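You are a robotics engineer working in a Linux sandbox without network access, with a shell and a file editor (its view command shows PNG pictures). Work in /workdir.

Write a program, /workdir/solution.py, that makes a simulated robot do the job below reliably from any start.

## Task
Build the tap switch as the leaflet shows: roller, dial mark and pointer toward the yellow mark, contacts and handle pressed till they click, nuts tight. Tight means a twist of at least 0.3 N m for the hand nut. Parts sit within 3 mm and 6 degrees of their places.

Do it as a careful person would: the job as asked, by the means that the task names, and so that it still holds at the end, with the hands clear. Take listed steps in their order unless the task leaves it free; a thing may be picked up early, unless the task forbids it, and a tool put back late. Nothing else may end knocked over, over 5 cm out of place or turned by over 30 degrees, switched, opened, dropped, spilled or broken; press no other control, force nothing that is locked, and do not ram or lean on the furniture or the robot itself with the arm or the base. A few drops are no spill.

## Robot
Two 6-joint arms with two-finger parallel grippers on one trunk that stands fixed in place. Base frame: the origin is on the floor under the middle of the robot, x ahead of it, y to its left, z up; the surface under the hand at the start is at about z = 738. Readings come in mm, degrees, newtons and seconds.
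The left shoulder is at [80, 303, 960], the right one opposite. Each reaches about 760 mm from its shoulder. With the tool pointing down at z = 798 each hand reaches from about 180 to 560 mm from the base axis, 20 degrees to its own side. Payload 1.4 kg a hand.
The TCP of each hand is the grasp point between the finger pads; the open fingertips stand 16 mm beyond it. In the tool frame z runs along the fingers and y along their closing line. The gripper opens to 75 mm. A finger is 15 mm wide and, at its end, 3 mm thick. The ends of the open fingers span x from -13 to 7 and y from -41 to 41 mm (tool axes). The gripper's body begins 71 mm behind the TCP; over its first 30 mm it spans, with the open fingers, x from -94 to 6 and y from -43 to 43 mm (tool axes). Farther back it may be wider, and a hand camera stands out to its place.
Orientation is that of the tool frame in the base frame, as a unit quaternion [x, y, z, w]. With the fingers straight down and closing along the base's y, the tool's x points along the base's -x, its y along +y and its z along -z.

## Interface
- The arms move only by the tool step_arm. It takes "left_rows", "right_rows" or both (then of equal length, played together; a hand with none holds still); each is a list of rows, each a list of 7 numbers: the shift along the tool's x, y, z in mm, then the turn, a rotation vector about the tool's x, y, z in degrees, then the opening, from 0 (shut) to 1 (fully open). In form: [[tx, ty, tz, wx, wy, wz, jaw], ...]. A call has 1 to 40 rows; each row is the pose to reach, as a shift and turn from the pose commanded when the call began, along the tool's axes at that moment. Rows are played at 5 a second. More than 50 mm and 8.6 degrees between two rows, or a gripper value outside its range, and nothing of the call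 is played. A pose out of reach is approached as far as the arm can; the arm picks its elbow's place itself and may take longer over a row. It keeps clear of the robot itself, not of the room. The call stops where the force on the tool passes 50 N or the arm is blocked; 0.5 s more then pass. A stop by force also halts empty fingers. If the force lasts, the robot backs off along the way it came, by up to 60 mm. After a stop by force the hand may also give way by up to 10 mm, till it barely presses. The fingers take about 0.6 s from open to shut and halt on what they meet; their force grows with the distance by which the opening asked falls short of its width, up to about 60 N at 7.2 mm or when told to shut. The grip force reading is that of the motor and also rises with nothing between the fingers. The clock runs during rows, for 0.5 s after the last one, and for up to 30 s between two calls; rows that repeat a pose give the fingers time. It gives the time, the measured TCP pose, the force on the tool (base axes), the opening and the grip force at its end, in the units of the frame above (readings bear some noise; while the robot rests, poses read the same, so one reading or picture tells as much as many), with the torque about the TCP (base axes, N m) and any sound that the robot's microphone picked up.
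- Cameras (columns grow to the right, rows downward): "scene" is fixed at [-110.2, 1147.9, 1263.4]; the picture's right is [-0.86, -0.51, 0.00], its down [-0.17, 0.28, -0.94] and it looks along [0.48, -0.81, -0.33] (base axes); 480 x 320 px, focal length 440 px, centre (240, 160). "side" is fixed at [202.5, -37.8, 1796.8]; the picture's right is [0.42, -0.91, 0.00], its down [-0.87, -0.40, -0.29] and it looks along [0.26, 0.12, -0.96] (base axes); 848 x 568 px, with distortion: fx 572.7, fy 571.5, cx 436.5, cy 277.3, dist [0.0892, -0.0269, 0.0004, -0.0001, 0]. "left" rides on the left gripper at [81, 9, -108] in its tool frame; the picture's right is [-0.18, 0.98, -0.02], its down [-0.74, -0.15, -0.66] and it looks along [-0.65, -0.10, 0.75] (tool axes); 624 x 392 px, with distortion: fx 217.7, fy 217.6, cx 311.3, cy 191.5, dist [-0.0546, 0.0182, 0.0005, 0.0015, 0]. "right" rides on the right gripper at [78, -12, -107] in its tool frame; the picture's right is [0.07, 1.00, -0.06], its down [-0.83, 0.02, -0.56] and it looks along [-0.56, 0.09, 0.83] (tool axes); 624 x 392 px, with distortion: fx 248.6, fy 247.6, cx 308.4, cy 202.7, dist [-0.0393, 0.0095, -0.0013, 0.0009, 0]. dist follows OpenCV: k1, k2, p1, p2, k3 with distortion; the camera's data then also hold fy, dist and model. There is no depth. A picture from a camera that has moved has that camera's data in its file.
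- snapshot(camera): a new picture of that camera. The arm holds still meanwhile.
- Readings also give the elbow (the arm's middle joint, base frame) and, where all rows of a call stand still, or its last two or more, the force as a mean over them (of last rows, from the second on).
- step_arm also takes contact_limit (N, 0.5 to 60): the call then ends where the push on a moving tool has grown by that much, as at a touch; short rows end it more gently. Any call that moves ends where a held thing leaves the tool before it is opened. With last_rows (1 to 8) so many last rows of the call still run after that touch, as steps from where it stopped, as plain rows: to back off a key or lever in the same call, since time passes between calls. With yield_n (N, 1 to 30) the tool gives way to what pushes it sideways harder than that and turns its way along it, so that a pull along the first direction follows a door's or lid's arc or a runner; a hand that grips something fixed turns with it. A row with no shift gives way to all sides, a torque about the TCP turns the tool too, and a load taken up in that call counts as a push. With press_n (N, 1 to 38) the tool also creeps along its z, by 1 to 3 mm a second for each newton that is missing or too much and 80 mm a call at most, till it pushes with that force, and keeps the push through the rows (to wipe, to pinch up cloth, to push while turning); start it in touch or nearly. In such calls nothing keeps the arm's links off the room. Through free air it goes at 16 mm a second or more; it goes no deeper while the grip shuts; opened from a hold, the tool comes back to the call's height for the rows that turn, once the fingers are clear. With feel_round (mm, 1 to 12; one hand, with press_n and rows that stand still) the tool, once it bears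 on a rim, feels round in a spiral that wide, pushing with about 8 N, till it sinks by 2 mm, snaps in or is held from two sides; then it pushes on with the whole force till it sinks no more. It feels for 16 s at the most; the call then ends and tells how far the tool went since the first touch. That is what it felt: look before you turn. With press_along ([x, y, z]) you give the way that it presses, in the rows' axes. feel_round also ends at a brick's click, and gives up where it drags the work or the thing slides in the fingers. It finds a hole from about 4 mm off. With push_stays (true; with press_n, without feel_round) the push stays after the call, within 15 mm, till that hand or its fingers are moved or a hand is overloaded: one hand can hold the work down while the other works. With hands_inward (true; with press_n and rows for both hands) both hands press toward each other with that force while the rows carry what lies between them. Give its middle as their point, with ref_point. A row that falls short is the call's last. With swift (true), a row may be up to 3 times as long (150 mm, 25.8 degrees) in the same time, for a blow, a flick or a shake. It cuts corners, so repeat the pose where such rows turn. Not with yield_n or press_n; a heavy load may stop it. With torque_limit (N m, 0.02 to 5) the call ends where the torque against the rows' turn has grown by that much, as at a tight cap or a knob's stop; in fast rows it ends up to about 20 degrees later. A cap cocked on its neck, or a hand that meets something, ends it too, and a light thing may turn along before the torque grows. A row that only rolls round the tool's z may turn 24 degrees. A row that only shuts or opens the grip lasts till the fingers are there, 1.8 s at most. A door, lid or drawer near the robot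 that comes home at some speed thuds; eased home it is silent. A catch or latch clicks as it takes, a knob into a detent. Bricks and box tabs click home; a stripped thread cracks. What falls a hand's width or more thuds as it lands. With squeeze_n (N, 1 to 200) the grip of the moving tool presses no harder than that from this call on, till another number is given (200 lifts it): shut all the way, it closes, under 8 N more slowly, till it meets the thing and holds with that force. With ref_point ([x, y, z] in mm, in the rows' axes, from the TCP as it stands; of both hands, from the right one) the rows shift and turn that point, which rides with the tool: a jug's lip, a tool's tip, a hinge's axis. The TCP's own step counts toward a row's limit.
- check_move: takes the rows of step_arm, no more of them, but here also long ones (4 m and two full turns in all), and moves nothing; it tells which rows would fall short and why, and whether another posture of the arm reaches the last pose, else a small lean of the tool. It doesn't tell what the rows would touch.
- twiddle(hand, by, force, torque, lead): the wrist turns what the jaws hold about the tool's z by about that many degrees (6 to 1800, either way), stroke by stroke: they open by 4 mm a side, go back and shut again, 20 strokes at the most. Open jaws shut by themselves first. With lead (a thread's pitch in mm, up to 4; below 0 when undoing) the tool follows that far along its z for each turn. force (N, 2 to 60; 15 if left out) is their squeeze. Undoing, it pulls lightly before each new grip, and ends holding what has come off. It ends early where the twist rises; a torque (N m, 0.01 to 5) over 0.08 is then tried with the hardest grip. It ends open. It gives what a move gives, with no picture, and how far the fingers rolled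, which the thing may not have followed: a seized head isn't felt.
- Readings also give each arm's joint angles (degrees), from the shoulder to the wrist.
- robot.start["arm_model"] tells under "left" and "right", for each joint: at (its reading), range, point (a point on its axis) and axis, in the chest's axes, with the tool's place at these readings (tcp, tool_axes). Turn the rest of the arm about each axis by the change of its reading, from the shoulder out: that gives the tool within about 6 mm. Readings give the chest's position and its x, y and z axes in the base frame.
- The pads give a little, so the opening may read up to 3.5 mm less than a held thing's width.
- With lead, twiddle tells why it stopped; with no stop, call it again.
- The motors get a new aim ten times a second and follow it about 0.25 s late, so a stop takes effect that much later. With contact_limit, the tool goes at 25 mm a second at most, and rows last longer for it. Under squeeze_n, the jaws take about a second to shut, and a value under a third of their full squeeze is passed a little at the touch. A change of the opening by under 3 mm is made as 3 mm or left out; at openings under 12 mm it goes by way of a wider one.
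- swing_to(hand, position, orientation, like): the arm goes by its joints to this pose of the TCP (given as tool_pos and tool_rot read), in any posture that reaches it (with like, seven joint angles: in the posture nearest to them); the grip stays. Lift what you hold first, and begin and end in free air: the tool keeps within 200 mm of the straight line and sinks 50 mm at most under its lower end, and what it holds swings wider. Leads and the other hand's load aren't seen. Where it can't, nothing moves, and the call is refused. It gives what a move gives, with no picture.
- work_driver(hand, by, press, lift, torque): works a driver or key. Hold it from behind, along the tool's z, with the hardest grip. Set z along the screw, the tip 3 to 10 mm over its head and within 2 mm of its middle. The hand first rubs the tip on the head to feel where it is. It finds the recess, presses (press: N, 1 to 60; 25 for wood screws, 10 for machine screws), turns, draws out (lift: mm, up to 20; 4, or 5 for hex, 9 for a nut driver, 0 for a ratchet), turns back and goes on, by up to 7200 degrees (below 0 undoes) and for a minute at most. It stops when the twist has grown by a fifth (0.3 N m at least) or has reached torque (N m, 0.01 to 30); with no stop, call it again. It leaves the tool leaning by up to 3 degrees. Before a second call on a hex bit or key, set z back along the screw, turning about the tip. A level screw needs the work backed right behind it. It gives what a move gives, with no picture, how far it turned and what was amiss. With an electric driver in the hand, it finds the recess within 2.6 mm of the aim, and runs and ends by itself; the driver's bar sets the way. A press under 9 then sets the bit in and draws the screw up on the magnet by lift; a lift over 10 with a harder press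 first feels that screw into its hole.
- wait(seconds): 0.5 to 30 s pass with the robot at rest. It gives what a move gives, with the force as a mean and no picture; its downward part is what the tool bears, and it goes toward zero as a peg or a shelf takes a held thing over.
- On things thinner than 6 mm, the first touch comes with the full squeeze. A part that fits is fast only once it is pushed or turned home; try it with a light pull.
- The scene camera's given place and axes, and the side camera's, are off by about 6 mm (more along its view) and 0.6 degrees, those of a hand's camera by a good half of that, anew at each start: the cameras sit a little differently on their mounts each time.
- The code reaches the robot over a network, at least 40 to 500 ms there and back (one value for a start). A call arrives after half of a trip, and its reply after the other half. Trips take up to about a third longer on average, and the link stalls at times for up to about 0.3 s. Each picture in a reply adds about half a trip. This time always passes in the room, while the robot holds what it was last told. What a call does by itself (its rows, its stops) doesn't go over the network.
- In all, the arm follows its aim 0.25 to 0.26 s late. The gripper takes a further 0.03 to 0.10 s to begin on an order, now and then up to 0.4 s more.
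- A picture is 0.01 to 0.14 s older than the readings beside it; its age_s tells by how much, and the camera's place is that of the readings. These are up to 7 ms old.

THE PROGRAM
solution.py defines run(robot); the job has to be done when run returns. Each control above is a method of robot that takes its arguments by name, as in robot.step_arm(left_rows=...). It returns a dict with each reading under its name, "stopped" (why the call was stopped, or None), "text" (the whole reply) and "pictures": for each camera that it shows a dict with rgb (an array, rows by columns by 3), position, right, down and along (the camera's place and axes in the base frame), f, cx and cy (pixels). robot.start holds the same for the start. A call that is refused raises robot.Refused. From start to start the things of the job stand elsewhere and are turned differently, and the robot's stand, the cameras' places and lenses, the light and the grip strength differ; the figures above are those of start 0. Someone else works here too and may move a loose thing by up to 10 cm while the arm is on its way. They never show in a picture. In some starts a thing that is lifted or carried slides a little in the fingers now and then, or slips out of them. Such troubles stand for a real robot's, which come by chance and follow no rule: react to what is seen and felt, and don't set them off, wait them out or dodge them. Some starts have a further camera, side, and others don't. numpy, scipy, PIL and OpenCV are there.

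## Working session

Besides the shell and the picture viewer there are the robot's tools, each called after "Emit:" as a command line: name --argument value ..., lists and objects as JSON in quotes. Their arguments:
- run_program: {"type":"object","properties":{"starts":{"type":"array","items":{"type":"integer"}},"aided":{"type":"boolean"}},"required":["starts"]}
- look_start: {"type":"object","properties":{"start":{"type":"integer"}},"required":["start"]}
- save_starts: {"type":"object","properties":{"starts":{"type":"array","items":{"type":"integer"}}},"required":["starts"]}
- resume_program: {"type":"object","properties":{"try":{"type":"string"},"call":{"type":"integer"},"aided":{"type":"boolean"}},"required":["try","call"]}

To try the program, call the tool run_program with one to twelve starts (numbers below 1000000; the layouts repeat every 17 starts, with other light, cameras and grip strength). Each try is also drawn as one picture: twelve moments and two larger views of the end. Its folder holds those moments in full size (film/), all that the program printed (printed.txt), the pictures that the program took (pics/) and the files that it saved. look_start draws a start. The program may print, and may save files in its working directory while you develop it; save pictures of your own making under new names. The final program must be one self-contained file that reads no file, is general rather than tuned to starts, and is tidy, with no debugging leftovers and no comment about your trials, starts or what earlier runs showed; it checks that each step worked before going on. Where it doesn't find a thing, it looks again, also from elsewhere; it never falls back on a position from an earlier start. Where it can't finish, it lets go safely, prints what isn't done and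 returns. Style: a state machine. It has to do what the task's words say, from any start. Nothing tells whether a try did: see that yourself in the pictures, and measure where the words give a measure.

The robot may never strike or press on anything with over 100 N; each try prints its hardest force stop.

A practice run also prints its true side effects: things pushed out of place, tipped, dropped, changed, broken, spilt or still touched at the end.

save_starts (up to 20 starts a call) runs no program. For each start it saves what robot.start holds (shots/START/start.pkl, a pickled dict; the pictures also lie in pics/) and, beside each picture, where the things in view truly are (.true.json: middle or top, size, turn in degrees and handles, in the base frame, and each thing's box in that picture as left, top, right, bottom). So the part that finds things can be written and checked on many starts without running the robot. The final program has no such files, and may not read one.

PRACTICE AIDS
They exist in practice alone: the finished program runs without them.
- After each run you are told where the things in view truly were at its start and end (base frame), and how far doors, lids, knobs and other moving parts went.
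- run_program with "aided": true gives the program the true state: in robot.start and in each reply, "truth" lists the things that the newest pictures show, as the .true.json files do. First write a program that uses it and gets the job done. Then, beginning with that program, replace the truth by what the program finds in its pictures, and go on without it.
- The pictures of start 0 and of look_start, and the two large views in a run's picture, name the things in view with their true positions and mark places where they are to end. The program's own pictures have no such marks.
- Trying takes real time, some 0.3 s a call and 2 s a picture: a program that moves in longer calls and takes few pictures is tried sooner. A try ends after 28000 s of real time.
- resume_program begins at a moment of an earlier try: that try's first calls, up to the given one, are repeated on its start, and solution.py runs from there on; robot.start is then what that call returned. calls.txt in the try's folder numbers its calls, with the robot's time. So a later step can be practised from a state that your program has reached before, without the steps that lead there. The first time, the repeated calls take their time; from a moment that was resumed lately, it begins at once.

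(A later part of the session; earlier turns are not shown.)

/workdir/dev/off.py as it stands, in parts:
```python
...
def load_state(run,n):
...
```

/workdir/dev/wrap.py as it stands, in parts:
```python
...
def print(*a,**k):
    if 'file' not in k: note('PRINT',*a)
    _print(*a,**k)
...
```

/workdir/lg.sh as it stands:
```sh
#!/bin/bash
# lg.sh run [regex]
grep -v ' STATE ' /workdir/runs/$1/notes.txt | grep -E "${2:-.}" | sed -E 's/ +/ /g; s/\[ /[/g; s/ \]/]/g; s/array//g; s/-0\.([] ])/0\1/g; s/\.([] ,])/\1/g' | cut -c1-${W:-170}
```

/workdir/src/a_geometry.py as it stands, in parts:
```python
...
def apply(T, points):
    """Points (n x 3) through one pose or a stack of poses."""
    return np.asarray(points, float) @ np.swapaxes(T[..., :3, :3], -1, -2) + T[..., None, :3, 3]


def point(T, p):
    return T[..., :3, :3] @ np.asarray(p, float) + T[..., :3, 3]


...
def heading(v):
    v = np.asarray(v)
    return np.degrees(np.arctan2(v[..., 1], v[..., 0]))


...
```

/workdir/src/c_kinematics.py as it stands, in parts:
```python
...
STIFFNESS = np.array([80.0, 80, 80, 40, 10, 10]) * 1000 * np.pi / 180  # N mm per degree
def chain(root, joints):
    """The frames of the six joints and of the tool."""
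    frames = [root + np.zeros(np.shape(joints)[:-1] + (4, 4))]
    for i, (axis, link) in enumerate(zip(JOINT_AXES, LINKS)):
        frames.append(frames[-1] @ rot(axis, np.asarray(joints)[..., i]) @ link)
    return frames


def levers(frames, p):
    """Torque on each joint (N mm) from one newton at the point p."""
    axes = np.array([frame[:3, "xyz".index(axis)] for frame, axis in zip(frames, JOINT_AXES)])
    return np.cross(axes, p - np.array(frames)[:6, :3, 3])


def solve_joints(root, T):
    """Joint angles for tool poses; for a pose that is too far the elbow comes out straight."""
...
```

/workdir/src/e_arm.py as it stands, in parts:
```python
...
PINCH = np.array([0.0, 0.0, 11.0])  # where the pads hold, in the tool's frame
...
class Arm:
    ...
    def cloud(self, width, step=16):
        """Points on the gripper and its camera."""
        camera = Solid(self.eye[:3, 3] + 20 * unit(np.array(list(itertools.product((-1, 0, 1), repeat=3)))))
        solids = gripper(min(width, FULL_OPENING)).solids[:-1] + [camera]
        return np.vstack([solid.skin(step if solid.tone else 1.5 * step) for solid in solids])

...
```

```bash
cd /workdir && grep -n "reach\|force on\|stop" runs/026_start20/texts.txt | cut -c1-420 | head; grep -h "out of reach" runs/026_start34/texts.txt | cut -c1-400; for r in runs/026*; do echo -n "$r "; grep -o 'STATE [A-Z_]*' $r/notes.txt | sort | uniq -c | awk '{printf "%s:%s ",$3,$1}'; echo; done
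```

```text
139:203 494.2 step_arm {'left_rows': 12} [277.2, -6.6, 774.1] 12.4 [0.4, 0.3, 27.4]  left hand out of reach, approached as far as the arm can: row 5 (row 5: the arm would meet the robot's body; short by 18.0 mm and 3.0 degrees) {'left hand out of reach, approached as far as the arm can': "row 5 (row 5: the arm would meet the robot's body; short by 18.0 mm and 3.0 degrees)"}
157:224 529.4 step_arm {'left_rows': 12} [280.6, 0.2, 780.2] 12.4 [2.8, -4.8, 20.5]  left hand out of reach, approached as far as the arm can: row 5 (row 5: the arm would meet the robot's body; short by 8.0 mm and 1.0 degrees) | heard: snap {'left hand out of reach, approached as far as the arm can': "row 5 (row 5: the arm would meet the robot's body; short by 8.0 mm and 1.0 degrees)", 'heard': 'snap'}
163:231 540.4 step_arm {'left_rows': 2} [266.1, 111.5, 773.7] 27.2 [-0.2, -0.1, 0.7] stopped in row 1 (left hand): the force on the tool passed its limit at 74 N (the readings are from after the stop); the commanded pose is now the measured one stops so far: 1, the hardest at 74 N | stopped in row 1 (left hand): the force on the tool passed its limit at 74 N (the readings are from after the stop); the commanded pose 
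164:232 541.7 step_arm {'left_rows': 3} [265.2, 112.1, 805.1] 27.2 [-0.2, -0.8, -0.9]  stops so far: 1, the hardest at 74 N {'stops so far': '1, the hardest at 74 N'}
165:233 544.1 step_arm {'left_rows': 7} [266.5, 110.1, 813.1] 46.4 [0.3, 0.5, 0.3]  stops so far: 1, the hardest at 74 N {'stops so far': '1, the hardest at 74 N'}
166:235 547.0 step_arm {'left_rows': 9} [289.5, 110.0, 925.6] 75.2 [-0.7, -1.0, -0.4]  stops so far: 1, the hardest at 74 N {'stops so far': '1, the hardest at 74 N'}
167:237 551.4 step_arm {'left_rows': 17} [365.6, 205.6, 888.3] 75.2 [-1.5, -0.1, -0.8]  stops so far: 1, the hardest at 74 N {'stops so far': '1, the hardest at 74 N'}
168:239 556.5 step_arm {'left_rows': 10} [303.3, 196.4, 911.3] 75.2 [1.3, 0.7, -0.9]  stops so far: 1, the hardest at 74 N {'stops so far': '1, the hardest at 74 N'}
169:241 562.5 step_arm {'left_rows': 11} [300.3, 381.8, 997.8] 75.2 [-0.8, -0.4, -1.7]  stops so far: 1, the hardest at 74 N {'stops so far': '1, the hardest at 74 N'}
170:243 565.3 step_arm {'left_rows': 9} [431.2, 382.3, 1000.2] 75.2 [-2.1, -0.2, -0.7]  stops so far: 1, the hardest at 74 N {'stops so far': '1, the hardest at 74 N'}
551 1156.3 step_arm {'left_rows': 9} [280.1, 383.9, 1006.6] 75.0 [-1.7, -1.2, -0.2]  left hand out of reach, approached as far as the arm can: row 1 (row 1: joint 4 at its end (1 is at the shoulder); short by 5.0 mm and 3.0 degrees) {'left hand out of reach, approached as far as the arm can': 'row 1 (row 1: joint 4 at its end (1 is at the shoulder); short by 5.0 mm and 3.0 degrees)'}
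runs/026_start20 APPROACH:13 FIND_BASE:2 INSERT:3 PICK_UP:7 PLAN:26 PRESS:3 RECOVER:2 SEARCH:14 SET_DOWN:6 SURVEY:1 TOW:2 VERIFY:1 
runs/026_start26 APPROACH:24 FIND_BASE:2 FINISH:1 INSERT:13 PICK_UP:24 PLAN:29 PRESS:7 SET_DOWN:11 SURVEY:1 TIGHTEN:2 TOW:2 VERIFY:13 
runs/026_start27 APPROACH:30 FIND_BASE:3 INSERT:13 NUDGE:3 PICK_UP:27 PLAN:45 PRESS:6 RECOVER:9 SEARCH:9 SET_DOWN:12 SURVEY:1 TIGHTEN:4 TOW:3 VERIFY:12 
runs/026_start28 APPROACH:39 FIND_BASE:2 FINISH:1 INSERT:15 NUDGE:1 PICK_UP:36 PLAN:51 PRESS:7 RECOVER:10 SEARCH:7 SET_DOWN:18 SURVEY:2 TIGHTEN:4 TOW:1 VERIFY:13 
runs/026_start34 APPROACH:36 FIND_BASE:1 INSERT:12 NUDGE:4 PICK_UP:29 PLAN:43 PRESS:6 RECOVER:3 SEARCH:10 SET_DOWN:17 SURVEY:1 TIGHTEN:1 TOW:1 VERIFY:11 
runs/026_start35 APPROACH:34 FIND_BASE:5 FINISH:1 INSERT:14 NUDGE:4 PICK_UP:30 PLAN:43 PRESS:7 RECOVER:1 SEARCH:5 SET_DOWN:16 SURVEY:1 TIGHTEN:2 TOW:5 VERIFY:13 
runs/026_start38 APPROACH:32 FIND_BASE:1 INSERT:11 NUDGE:2 PICK_UP:29 PLAN:44 PRESS:6 RECOVER:7 SEARCH:11 SET_DOWN:12 SURVEY:1 TIGHTEN:1 TOW:1 VERIFY:11 
runs/026_start42 APPROACH:37 FIND_BASE:3 INSERT:14 NUDGE:3 PICK_UP:33 PLAN:49 PRESS:6 RECOVER:8 SEARCH:9 SET_DOWN:15 SURVEY:1 TIGHTEN:2 TOW:2 VERIFY:12 
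```

```bash
cd /workdir && awk '($1>=200 && $1<=210) || ($1>=222 && $1<=231)' runs/026_start20/texts.txt | cut -c1-230;  awk '($1>=548 && $1<=553)' runs/026_start34/texts.txt | cut -c1-150; grep -h "out of reach" runs/02[3-6]*/texts.txt | sed -E 's/\{.left hand.*//; s/\{.right hand.*//; s/hand out of reach, approached as far as the arm can//' | cut -c1-220
```

```text
200 486.3 step_arm {'left_rows': 2, 'squeeze_n': 200} [283.6, -8.9, 783.3] 12.4 [-0.4, 1.5, 3.1]   {}
201 489.4 step_arm {'left_rows': 12} [283.7, -8.9, 783.7] 12.4 [0.3, -1.1, 0.3]   {}
202 492.5 step_arm {'left_rows': 12} [283.6, -9.1, 783.5] 12.4 [0.4, -1.3, 0.8]   {}
203 494.2 step_arm {'left_rows': 12} [277.2, -6.6, 774.1] 12.4 [0.4, 0.3, 27.4]  left hand out of reach, approached as far as the arm can: row 5 (row 5: the arm would meet the robot's body; short by 18.0 mm and 3.0 degrees) {'left
204 495.2 swing_to {'hand': 'left', 'position': array([277.2,  -6.6, 774.1]), 'orientation': array([ 0.9,  0.5, -0. ,  0. ])} [283.5, -9.1, 782.8] 12.4 [0.5, 1.4, 2.5]   {}
205 496.3 step_arm {'left_rows': 2} [282.5, -9.8, 782.7] 12.4 [-0.2, -0.5, 4.3]   {}
206 497.8 step_arm {'left_rows': 4} [281.9, -8.0, 803.9] 12.4 [0.0, 1.2, -1.5]   {}
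207 502.5 step_arm {'left_rows': 20} [257.6, 124.5, 784.2] 12.4 [1.0, -1.6, 0.0]   {}
209 504.8 step_arm {'left_rows': 6} [257.2, 125.0, 754.2] 12.4 [-0.1, 0.2, 3.8]   {}
210 506.1 step_arm {'left_rows': 2} [256.3, 125.7, 751.5] 27.2 [0.9, -0.2, 0.3]   {}
222 524.6 step_arm {'left_rows': 2, 'squeeze_n': 200} [282.2, -3.8, 785.3] 12.4 [1.3, 0.0, 4.3]   {}
223 527.7 step_arm {'left_rows': 12} [281.9, -3.3, 785.7] 12.4 [0.2, 0.4, -0.1]   {}
224 529.4 step_arm {'left_rows': 12} [280.6, 0.2, 780.2] 12.4 [2.8, -4.8, 20.5]  left hand out of reach, approached as far as the arm can: row 5 (row 5: the arm would meet the robot's body; short by 8.0 mm and 1.0 degrees) | heard
225 530.4 swing_to {'hand': 'left', 'position': array([280.6,   0.2, 780.2]), 'orientation': array([-0.1,  1. , -0. ,  0. ])} [282.4, -3.5, 784.6] 12.4 [1.3, -1.8, 1.9]   {}
226 531.5 step_arm {'left_rows': 2} [282.6, -3.3, 784.3] 12.4 [0.2, 0.5, 1.9]   {}
227 533.0 step_arm {'left_rows': 4} [282.2, -1.0, 786.3] 12.4 [-0.7, -0.4, -11.7]   {}
228 537.1 step_arm {'left_rows': 17} [267.0, 110.0, 784.0] 12.4 [2.3, -5.0, 0.8]   {}
230 539.3 step_arm {'left_rows': 6} [267.8, 109.6, 781.5] 12.4 [-2.6, -0.8, 25.8]   {}
231 540.4 step_arm {'left_rows': 2} [266.1, 111.5, 773.7] 27.2 [-0.2, -0.1, 0.7] stopped in row 1 (left hand): the force on the tool passed its limit at 74 N (the readings are from after the stop); the commanded pose is now the me
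549 1155.4 step_arm {'left_rows': 12} [282.6, 380.8, 1005.7] 75.0 [-0.1, 0.5, -0.1]   {}
551 1156.3 step_arm {'left_rows': 9} [280.1, 383.9, 1006.6] 75.0 [-1.7, -1.2, -0.2]  left hand out of reach, approached as far as the arm can: row 1 (
552 1157.1 swing_to {'hand': 'left', 'position': array([ 280.1,  383.9, 1006.6]), 'orientation': array([ 0. ,  1. , -0.1, -0. ])} [280.1, 383.9, 1006.
553 1158.1 step_arm {'left_rows': 2} [280.1, 383.9, 1006.6] 75.0 [-0.1, -0.3, -0.3]   {}
203 494.2 step_arm {'left_rows': 12} [277.2, -6.6, 774.1] 12.4 [0.4, 0.3, 27.4]  left : row 5 (row 5: the arm would meet the robot's body; short by 18.0 mm and 3.0 degrees) 
224 529.4 step_arm {'left_rows': 12} [280.6, 0.2, 780.2] 12.4 [2.8, -4.8, 20.5]  left : row 5 (row 5: the arm would meet the robot's body; short by 8.0 mm and 1.0 degrees) | heard: snap 
683 1482.4 step_arm {'right_rows': 4} [316.6, -22.0, 1054.4] 22.4 [1.5, 0.6, 0.9]  right : row 3 (row 3: joint 4 at its end (1 is at the shoulder); short by 4.0 mm and 1.0 degrees) 
551 1156.3 step_arm {'left_rows': 9} [280.1, 383.9, 1006.6] 75.0 [-1.7, -1.2, -0.2]  left : row 1 (row 1: joint 4 at its end (1 is at the shoulder); short by 5.0 mm and 3.0 degrees) 
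590 1330.2 step_arm {'right_rows': 36} [352.3, -223.4, 951.1] 74.9 [0.4, 0.5, 0.4]  right : row 2 (row 2: joint 6 at its end (1 is at the shoulder); short by 7.0 mm and 4.0 degrees) 
540 1161.8 step_arm {'left_rows': 4} [408.0, -51.9, 986.2] 25.2 [-5.1, 3.0, -3.0]  left : row 1 (row 1: joint 4 at its end (1 is at the shoulder); short by 23.0 mm and 2.0 degrees) 
```

```bash
cd /workdir && echo == 34; W=135 ./lg.sh 026_start34 | grep -v 'stroke\|lower\|in hand\| down \| set \|gripped\| base \|pressed\|^ ' | awk '$1>50 && $1<530' | head -90
```

```text
== 34
51 97s calibrated 20 12 107.0 739.5 [361.2 56.3 -4.8] [-0.8 0.8 -1.8 -0.3 -1.3 0.2 0.1 1.2 -0.3 -3 -0.8 2.1 0.5 -0.2 -1.6 0 -0.2 0] [0.
51 97s dial plate [(1.19, ([634, -210, 754]), 1.0)]
51 97s rotor [(0.96, ([449, 331, 739]), 1.0)]
51 97s handle [(1.1, ([425, -291, 739]), 1.0), (0.58, ([486, 465, 739]), 1.0)]
51 97s spacer [(1.11, ([487, 206, 739]), 1.0), (1.04, ([664, 393, 739]), 1.0)]
51 97s hand nut [(1.16, ([330, -211, 739]), 1.0), (0.93, ([489, 473, 739]), 1.0), (0.39, ([723, -9, 739]), 1.0), (0.36, ([723, -69, 739
51 97s contact [(1.18, ([791, -179, 747]), 0.0), (1.17, ([390, 317, 747]), 0.0), (1.16, ([390, 317, 747]), 0.0), (1.14, ([464, 238, 747
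51 97s contact [(1.16, ([517, 34, 747]), -0.0), (1.15, ([515, 35, 747]), -0.0)]
76 145s contact [(1.08, ([610, 86, 747]), -0.0)]
82 163s towed [2.8 0.7 -3.9 0.1 -0.2 0] 7.8
83 164s towed [1.5 0.1 -3.5 -0.1 -0.2 -0.1] 7.8 [325 0] 30.0
104 214s calibrated 8 8 107.0 739.5 [329.9 -1.7 27.9] [-1.1 1 0.2 -0.1 -1.3 0.1 0.1 1.1 -0.1 -3.3 -0.9 2.1 0.3 -0.1 -0.8 0 0 0] [1.1 -1
104 214s refresh contact 80.8 100.0 [-3.1 25.4 0 0 0.1 179.8]
107 226s left contact Move 2.6 88.8 100.0 [390.1 314.8 746.8] [-1.1 -1 0 0 0 1.2] [ov2]
117 248s left contact Move 1.5 87.4 100.0 [272.6 128.2 746.8] [2.2 0.6 0 0 0 0.3] [ov4]
126 267s left contact Move 0.1 85.6 100.0 [370.8 200.8 739.5] [-0.1 1.1 0 0 0 -9.5] [ov6]
137 288s tried 0 [0 -0.1 0.3 -0.1 -0.1 -0.1]
142 296s left contact Move 2.6 89.3 100.0 [511.4 251.7 746.8] [1 -0.1 0 0 0 2.9] [ov9]
151 313s left contact Move 1.5 87.8 100.0 [481 116.5 746.8] [-0.9 -0.2 0 0 0 0] [ov11]
160 330s left contact Move 0.1 86.7 100.0 [271.1 140.3 739.5] [1.1 0.8 0 0 0 9.2] [ov13]
169 346s tried 0 [0.2 0.1 1.4 0.1 0.1 0.1]
175 356s left contact Move 2.6 89.1 100.0 [464.3 240.3 746.8] [0.5 1.4 0 0 0 1.6] [ov16]
184 373s left contact Move 1.5 86.4 100.0 [482.7 118 746.8] [-0.2 1 0 0 0 0.2] [ov18]
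193 390s left contact Move 0.1 86.2 100.0 [270.3 141.1 739.5] [1.2 1.1 0 0 0 8.1] [ov20]
200 401s tried 0 [-0.3 -0.2 1.9 0 0 0.3]
206 412s left contact Move 2.8 75.4 100.0 [515.6 34.4 746.8] [-1 -0.9 0 0 0 -1.6] [ov23]
216 438s right contact Move 1.5 88.5 100.0 [362.3 -124.6 746.8] [2.3 1.5 0 0 0 0.3] [ov25]
225 455s right contact Move 0.1 87.2 100.0 [470.5 -130 739.5] [0.3 0 0 0 0 -6.4] [ov27]
232 466s tried 0 [0.3 0 0.9 -0.2 -0.2 0]
239 483s left contact Move 3.4 70.3 100.0 [609.6 110.9 746.8] [2.9 0.1 0 0 0 -0.2] [ov30]
248 501s left contact Move 1.5 88.4 100.0 [455.2 126.4 746.8] [-26.1 9.9 0 0 0 179.8] [ov32]
250 506s left contact Move 2.7 83.1 100.0 [458.5 127.1 746.8] [3.3 0.7 0 0 0 0.2] [ov33]
259 526s left contact Move 1.6 88.0 100.0 [267.1 129.9 746.8] [1.8 1.7 0 0 0 0.1] [ov35]
268 545s left contact Move 0.1 86.2 100.0 [370.3 230.2 739.5] [0.6 0.6 0 0 0 6.9] [ov37]
279 568s tried 0 [0.6 0.2 2.7 -0.1 0 0.1]
286 588s right contact Nudge 10.3 88.8 100.0 [790.5 -182.3 746.8] [2.7 -2.8 0 0 0 1.9] [ov40]
292 602s contact [(1.2, ([732, -150, 747]), 0.0)]
294 606s right contact Nudge 7.2 87.2 100.0 [731.8 -153 746.8] [-0.2 -2.7 0 0 0 0.7] [ov41]
300 618s contact [(1.0, ([719, -126, 747]), 0.0)]
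302 622s right contact Nudge 6.9 62.0 100.0 [718.2 -123.8 746.8] [-0.8 1.7 0 0 0 1.8] [ov42]
308 636s contact [(1.18, ([700, -125, 747]), 0.0)]
310 640s right contact Move 2.1 86.9 78.7 [702 -122.8 746.8] [1.7 2.4 0 0 0 0.8] [ov43]
319 657s right contact Move 0.1 87.3 100.0 [481.6 -142.9 739.5] [1.5 -2.7 0 0 0 -6.4] [ov45]
327 669s tried 0 [0.1 0.2 0.9 0 0 0]
334 683s left rotor Move 0.2 64.3 100.0 [450 328.7 739.5] [-1.7 -1.1 0 0.1 0 1.6] [ov48]
344 698s tried 0 [-2.1 2 20.4 0.1 0.2 0.1]
347 708s rubbed 0 [-0.1 0.7 -0.8 0 -0.3 -0.2]
350 711s seated rotor 66.5 68.5 [-0.1 0.4 -1.4 -0.2 0.1 0.1] [ov51]
352 714s left spacer Move 0.2 78.3 100.0 [487.8 206 739.5] [-1.6 -1.5 0 0 0 -2.8] [ov52]
364 733s tried 0 [0.1 -0.3 0.2 0.1 0.1 -0.1]
367 736s seated spacer 61.6 64.8 [-0.1 -0.2 -0.5 0.5 0 -0.6] [ov55]
369 742s left spacer Move 1.7 66.5 88.3 [666.6 394.3 739.5] [4.4 2.2 0 -0.1 -0.1 2.4] [ov56]
379 760s left spacer Move 0.1 70.9 100.0 [271 140.9 739.5] [1.1 1.7 0 0 0 -2.3] [ov58]
393 780s tried 0 [-0.6 -0.9 1.4 -0.1 0 0]
396 782s seated spacer 96.6 64.6 [0.3 -0.1 -0.7 -0.2 0.5 0.2] [ov61]
399 795s right dial plate Nudge 5.6 67.3 38.9 [634.3 -211.2 753.7] [0.6 0.4 -1.1 0.2 -0.7 0.1] [ov62]
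405 807s dial plate [(0.68, ([626, -232, 754]), 1.0), (0.57, ([642, -232, 740]), 1.0), (0.39, ([699, -10, 754]), 1.0)]
405 807s dial plate [(0.68, ([626, -232, 754]), 1.0), (0.57, ([642, -232, 740]), 1.0), (0.39, ([699, -10, 754]), 1.0)]
407 812s dial plate [(0.81, ([631, -230, 751]), 1.0), (0.66, ([644, -233, 737]), 1.0), (0.43, ([527, -597, 754]), 1.0)]
409 819s right dial plate Move 2.1 58.6 100.0 [631.9 -229.5 751] [0.9 0.7 -0.1 0.9 0.2 1.1] [ov63]
419 842s left dial plate Move 0.2 84.3 61.4 [316.3 223 739.7] [-0.5 -3.1 0.2 -0.5 0.2 0.3] [ov65]
430 858s tried 0 [-0.5 0.9 1.6 -0.1 0 -0.1]
433 860s seated dial plate 88.1 56.1 [-0.6 1 1.2 0.1 0.3 0.1] [ov68]
436 868s right hand nut Move 0.1 84.6 100.0 [329 -212.1 739.5] [-0.9 1.3 0 0 0 0.3] [ov69]
445 881s probed 0.8
450 886s tried 0 [-0.7 0.2 13.4 0.2 0 0.2]
452 895s rubbed 0 [1.7 -2 7.5 0.1 0.2 0.2]
455 898s seated hand nut 84.1 100.0 [-0.1 -0.3 2.8 0 -0.1 0.4] [ov72]
458 906s hold 1.3 [[-0.9 -0.1 0.4]
461 914s holding [-0.1 2.3 2.5 0.6 0.5 0.2]
517 1090s held [-0.1 2.3 2.5 0.6 0.5 0.2]
522 1103s left hand nut Move 0.3 1.5 100.0 [492.1 474.2 739.5] [0 0 0 0 0 0] [ov74]
526 1110s hand nut [(1.05, ([542, 441, 740]), 1.0)]
528 1114s left hand nut Move 0.3 78.8 100.0 [541.9 439 739.5] [0.1 -2.1 0 0 0 1.8] [ov75]
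```

```bash
cd /workdir && awk '($1>=459 && $1<=462) || ($1>=517 && $1<=521)' runs/026_start34/texts.txt | cut -c1-130;  W=150 ./lg.sh 026_start34 | awk '$1>528' | head -24; python3 - <<'E'
import pickle
S=pickle.load(open('/workdir/shots/0/start.pkl','rb'))
m=S['arm_model']['left'];print([j['range'] for j in (m['joints'] if 'joints' in m else m) if 'range' in j])
E
awk '($1==434)' runs/026_start28/texts.txt | cut -c1-400
```

```text
459 911.1 step_arm {'left_rows': 21} [368.5, 86.4, 806.5] 0.0 [0.7, -0.6, 0.2]   {}
460 912.7 step_arm {'left_rows': 5} [368.1, 85.8, 786.6] 0.0 [-0.6, 0.6, 1.5]   {}
461 914.1 step_arm {'left_rows': 4} [369.6, 87.4, 784.9] 0.0 [0.2, -1.1, 10.2]   {}
462 915.3 step_arm {'right_rows': 2, 'squeeze_n': 200} [249.9, -45.1, 845.3] 29.4 [0.6, -0.5, -1.0]   {}
517 1089.6 step_arm {'right_rows': 3} [254.4, -44.3, 875.4] 43.5 [-0.2, 0.6, 0.4]   {}
518 1091.0 step_arm {'left_rows': 4} [378.8, 77.5, 836.5] 0.0 [0.2, -0.1, -0.8]   {}
519 1095.6 step_arm {'left_rows': 20} [234.4, 467.6, 958.5] 0.0 [0.7, -0.2, -0.2]   {}
520 1099.8 step_arm {'right_rows': 18} [246.3, -471.2, 964.6] 43.5 [-0.6, -0.1, -0.6]   {}
521 1103.4 step_arm {'left_rows': 15} [470.8, 463.0, 814.1] 54.9 [-1.6, -1.7, -0.3]   {}
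 [-0.3 0.9 -0.4]
 [-0.3 -0.5 -0.8]
 [380 83.9 780.8]]
529 1116s down [-6.4 -9 1 -5.4 0.1 1.8]
532 1119s gripped 18.9 30.0 [-0.3 -8.4 -0.1 -3.8 -0.6 0.7]
532 1119s PRINT PICK_UP: the fingers missed the hand nut
538 1127s hand nut [(0.66, ([545, 438, 755]), 0.0), (0.55, ([541, 437, 740]), 1.0), (0.37, ([721, 400, 755]), 0.0)]
538 1127s hand nut [(0.66, ([545, 438, 755]), 0.0), (0.55, ([541, 437, 740]), 1.0), (0.37, ([721, 400, 755]), 0.0)]
540 1132s hand nut [(0.72, ([643, 310, 755]), -0.0), (0.66, ([546, 438, 755]), -0.0), (0.53, ([541, 437, 740]), 1.0)]
542 1138s left hand nut Move 1.7 13.6 100.0 [643 310 754.8] [0 0 0 0 0 0] [ov76]
546 1144s hand nut [(0.55, ([553, 251, 755]), 0.0), (0.5, ([610, 315, 755]), 0.0), (0.44, ([607, 305, 740]), 1.0)]
546 1144s hand nut [(0.55, ([553, 251, 755]), 0.0), (0.5, ([610, 315, 755]), 0.0), (0.44, ([607, 305, 740]), 1.0)]
548 1149s hand nut [(0.71, ([548, 440, 755]), -0.0), (0.61, ([552, 448, 740]), 1.0), (0.44, ([568, 256, 755]), 0.0)]
548 1149s hand nut [(0.71, ([548, 440, 755]), -0.0), (0.61, ([552, 448, 740]), 1.0), (0.44, ([568, 256, 755]), 0.0)]
551 1156s PRINT SEARCH: the left arm fell short of its aim
579 1194s hand nut [(0.73, ([530, 431, 755]), -0.0), (0.66, ([540, 435, 740]), 1.0), (0.45, ([735, 420, 755]), 0.0)]
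582 1205s left hand nut Move 2.8 48.1 100.0 [529 432.3 754.8] [-0.5 1.3 0 0 0 -1.8] [ov77]
583 1207s down [-1.5 0.4 1.7 0 0 0.1]
585 1209s gripped 29.4 30.0 [-0.9 -0.8 -1 -0.1 0.1 0]
587 1216s in hand 32.0 25.9 79.1 [0.2 0.1 0.8 0 1.4 0.2] 29.4 [ov78]
588 1218s set [-0.9 1 -2.3 0.2 0.2 0] [322.4 239.1 754.8] [-0.9 1 -2.3 0.2 0.2 0]
593 1235s right hand nut Move 1.7 64.0 100.0 [323.5 242.1 754.8] [2 2 0 0 0 -1] [ov79]
594 1237s down [-1.6 0.7 1.6 -0.1 0.2 0.5]
596 1239s gripped 29.1 30.0 [-0.1 1.1 -0.9 0.2 0 0.3]
434 987.1 step_arm {'left_rows': 30, 'torque_limit': 0.4} [277.4, 84.7, 840.0] 28.9 [0.7, -0.1, -1.6] stopped in row 7 (left hand): the torque grew by the amount asked; the commanded pose is now the measured one stopped in row 7 (left hand): the torque grew by the amount asked; the commanded pose is now the measured one {'stopped in row 7 (left hand)': 'the torque grew by the amount asked; the comTraceback (most recent call last):
  File "<stdin>", line 3, in <module>
TypeError: string indices must be integers, not 'str'
```

```bash
cd /workdir && python3 - <<'E'
import pickle,glob,json,collections
S=pickle.load(open('/workdir/shots/0/start.pkl','rb'))
m=S['arm_model']['left'];print(m.get('range') or {k:str(v)[:150] for k,v in m.items()})
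print(sorted(int(d.split('/')[-1]) for d in glob.glob('shots/*')))
E
```

```text
[[-148.0, 173.0], [-88.0, 118.0], [0.0, 0.0], [2.0, 175.0], [-88.0, 88.0], [2.0, 178.0], [-118.0, 118.0]]
[0, 1, 2, 3, 4, 5, 6, 7, 8, 9, 10, 11, 12, 13, 14, 15, 16, 17, 18, 19, 20, 34, 35, 51, 100, 101, 1000, 1001, 5003, 20007, 77777, 123456, 500000, 654321, 900001, 999998, 999999]
```

Emit:
save_starts --starts '[1000,1001,1002,1003,1004,1005,1006,1007,1008,1009,1010,1011,1012,1013,1014,1015,1016,777777,500000,123456]'

```text
shots/1000: start.pkl, pics/000_scene.true.json, pics/000_right.true.json, pics/000_left.true.json, pics/000_side.true.json
shots/1001: start.pkl, pics/000_scene.true.json, pics/000_right.true.json, pics/000_left.true.json, pics/000_side.true.json
shots/1002: start.pkl, pics/000_scene.true.json, pics/000_right.true.json, pics/000_left.true.json, pics/000_side.true.json
shots/1003: start.pkl, pics/000_scene.true.json, pics/000_right.true.json, pics/000_left.true.json, pics/000_side.true.json
shots/1004: start.pkl, pics/000_scene.true.json, pics/000_right.true.json, pics/000_left.true.json, pics/000_side.true.json
shots/1005: start.pkl, pics/000_scene.true.json, pics/000_right.true.json, pics/000_left.true.json, pics/000_side.true.json
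shots/1006: start.pkl, pics/000_scene.true.json, pics/000_right.true.json, pics/000_left.true.json, pics/000_side.true.json
shots/1007: start.pkl, pics/000_scene.true.json, pics/000_right.true.json, pics/000_left.true.json, pics/000_side.true.json
shots/1008: start.pkl, pics/000_scene.true.json, pics/000_right.true.json, pics/000_left.true.json, pics/000_side.true.json
shots/1009: start.pkl, pics/000_scene.true.json, pics/000_right.true.json, pics/000_left.true.json, pics/000_side.true.json
shots/1010: start.pkl, pics/000_scene.true.json, pics/000_right.true.json, pics/000_left.true.json, pics/000_side.true.json
shots/1011: start.pkl, pics/000_scene.true.json, pics/000_right.true.json, pics/000_left.true.json, pics/000_side.true.json
shots/1012: start.pkl, pics/000_scene.true.json, pics/000_right.true.json, pics/000_left.true.json, pics/000_side.true.json
shots/1013: start.pkl, pics/000_scene.true.json, pics/000_right.true.json, pics/000_left.true.json, pics/000_side.true.json
shots/1014: start.pkl, pics/000_scene.true.json, pics/000_right.true.json, pics/000_left.true.json, pics/000_side.true.json
shots/1015: start.pkl, pics/000_scene.true.json, pics/000_right.true.json, pics/000_left.true.json, pics/000_side.true.json
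shots/1016: start.pkl, pics/000_scene.true.json, pics/000_right.true.json, pics/000_left.true.json, pics/000_side.true.json
shots/777777: start.pkl, pics/000_scene.true.json, pics/000_right.true.json, pics/000_left.true.json, pics/000_side.true.json
shots/500000: start.pkl, pics/000_scene.true.json, pics/000_right.true.json, pics/000_left.true.json, pics/000_side.true.json
shots/123456: start.pkl, pics/000_scene.true.json, pics/000_right.true.json, pics/000_left.true.json, pics/000_side.true.json
```

```bash
cd /workdir && cat > tmp/faces.py <<'E'
import glob,json,numpy as np,collections
R=collections.defaultdict(list)
for d in glob.glob('shots/*'):
    T={}
    for f in glob.glob(d+'/pics/*.true.json'):
        j=json.load(open(f));j=j if isinstance(j,list) else j.get('things',j)
        for t in j: T[(t['name'],tuple(t.get('centre',t.get('top',[0,0,0]))))]=t
    b=[t for t in T.values() if t['name']=='tap switch base']
    if not b: continue
    s=b[0]['size'][0]/190;tab=b[0]['centre'][2]-b[0]['size'][2]/2
    for (n,c),t in T.items(): R[n].append(round((c[2]-tab)/s))
for n,v in R.items(): print(n,sorted(collections.Counter(v).items())[:12])
E
python3 tmp/faces.py | cut -c1-200
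```

```text
tap switch base [(46, 53)]
rotor [(33, 26), (34, 27)]
spacer [(21, 20), (22, 68), (23, 18)]
dial plate [(17, 18), (18, 23), (19, 12)]
fixed contact [(6, 48), (7, 216), (8, 54)]
hand nut [(8, 6), (9, 78), (10, 22)]
pointer handle [(11, 6), (12, 36), (13, 11)]
leaflet [(128, 1)]
```

```bash
cd /workdir && cat > tmp/b1.py <<'E'
exec(open('/workdir/dev/off.py').read())
job=load_state('026_start20',sorted(int(f.split('/')[-1][:-4]) for f in glob.glob('runs/026_start20/st/*'))[5]);a=job.arms[0]
for k,p,F in((195,(283.6,-9.1,783.5),(0,16,28,30.4,34,38)),(217,(281.9,-3.3,785.7),(0,16,22.4,26,28))):
    v=pickle.load(open(f'runs/026_start20/lk/{k}.pkl','rb'));T=chain(a.mount,v['joints'])[-1];T[:3,3]=p;q=solve_joints(a.mount,T);fr=chain(a.mount,q);print('x axis',heading(T[:2,0]))
    for f in F:
        qq=q+levers(fr,point(T,PINCH))@(0,0,-f)/STIFFNESS;C=chain(a.mount,qq)[-1];c=apply(C,a.cloud(12));print(f,C[:3,3],c[c[:,0].argmin()],point(C,a.eye[:3,3]),qq.round())
E
python3 tmp/b1.py
```

```text
x axis 53.76301108136369
0 [283.6  -9.1 783.5] [191.93 -53.68 851.07] [335.69  61.72 888.65] [-59.  37. 103.  37.  -2.  67.]
16 [260.33  12.2  749.64] [176.1  -37.48 823.08] [323.09  75.95 853.48] [-59.  41. 105.  37.  -5.  67.]
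28 [241.75  29.98 727.3 ] [163.65 -24.1  804.32] [312.11  88.76 829.17] [-59.  44. 107.  37.  -8.  67.]
30.4 [237.93  33.7  723.15] [161.11 -21.31 800.8 ] [309.77  91.53 824.54] [-59.  44. 107.  37.  -8.  67.]
34 [232.15  39.36 717.15] [157.28 -17.07 795.67] [306.18  95.8  817.75] [-59.  45. 108.  37.  -9.  67.]
38 [225.66  45.78 710.78] [152.99 -12.28 790.18] [302.06 100.7  810.43] [-59.  46. 108.  37. -10.  66.]
x axis -171.5668326068452
0 [281.9  -3.3 785.7] [186.11   7.65 905.79] [199.35  -2.87 895.1 ] [-47.  37. 102.  37.  -2. -56.]
16 [271.21  25.4  752.16] [177.76  22.86 851.63] [190.94  12.47 862.5 ] [-47.  41. 105.  37.   2. -55.]
22.4 [266.34  37.59 740.02] [173.73  30.44 840.04] [186.96  19.46 850.27] [-47.  43. 105.  37.   3. -55.]
26 [263.47  44.61 733.51] [171.33  34.89 833.76] [184.58  23.6  843.61] [-47.  43. 106.  37.   4. -55.]
28 [261.83  48.55 730.01] [169.96  37.43 830.35] [183.22  25.96 839.98] [-47.  44. 106.  37.   5. -55.]
```

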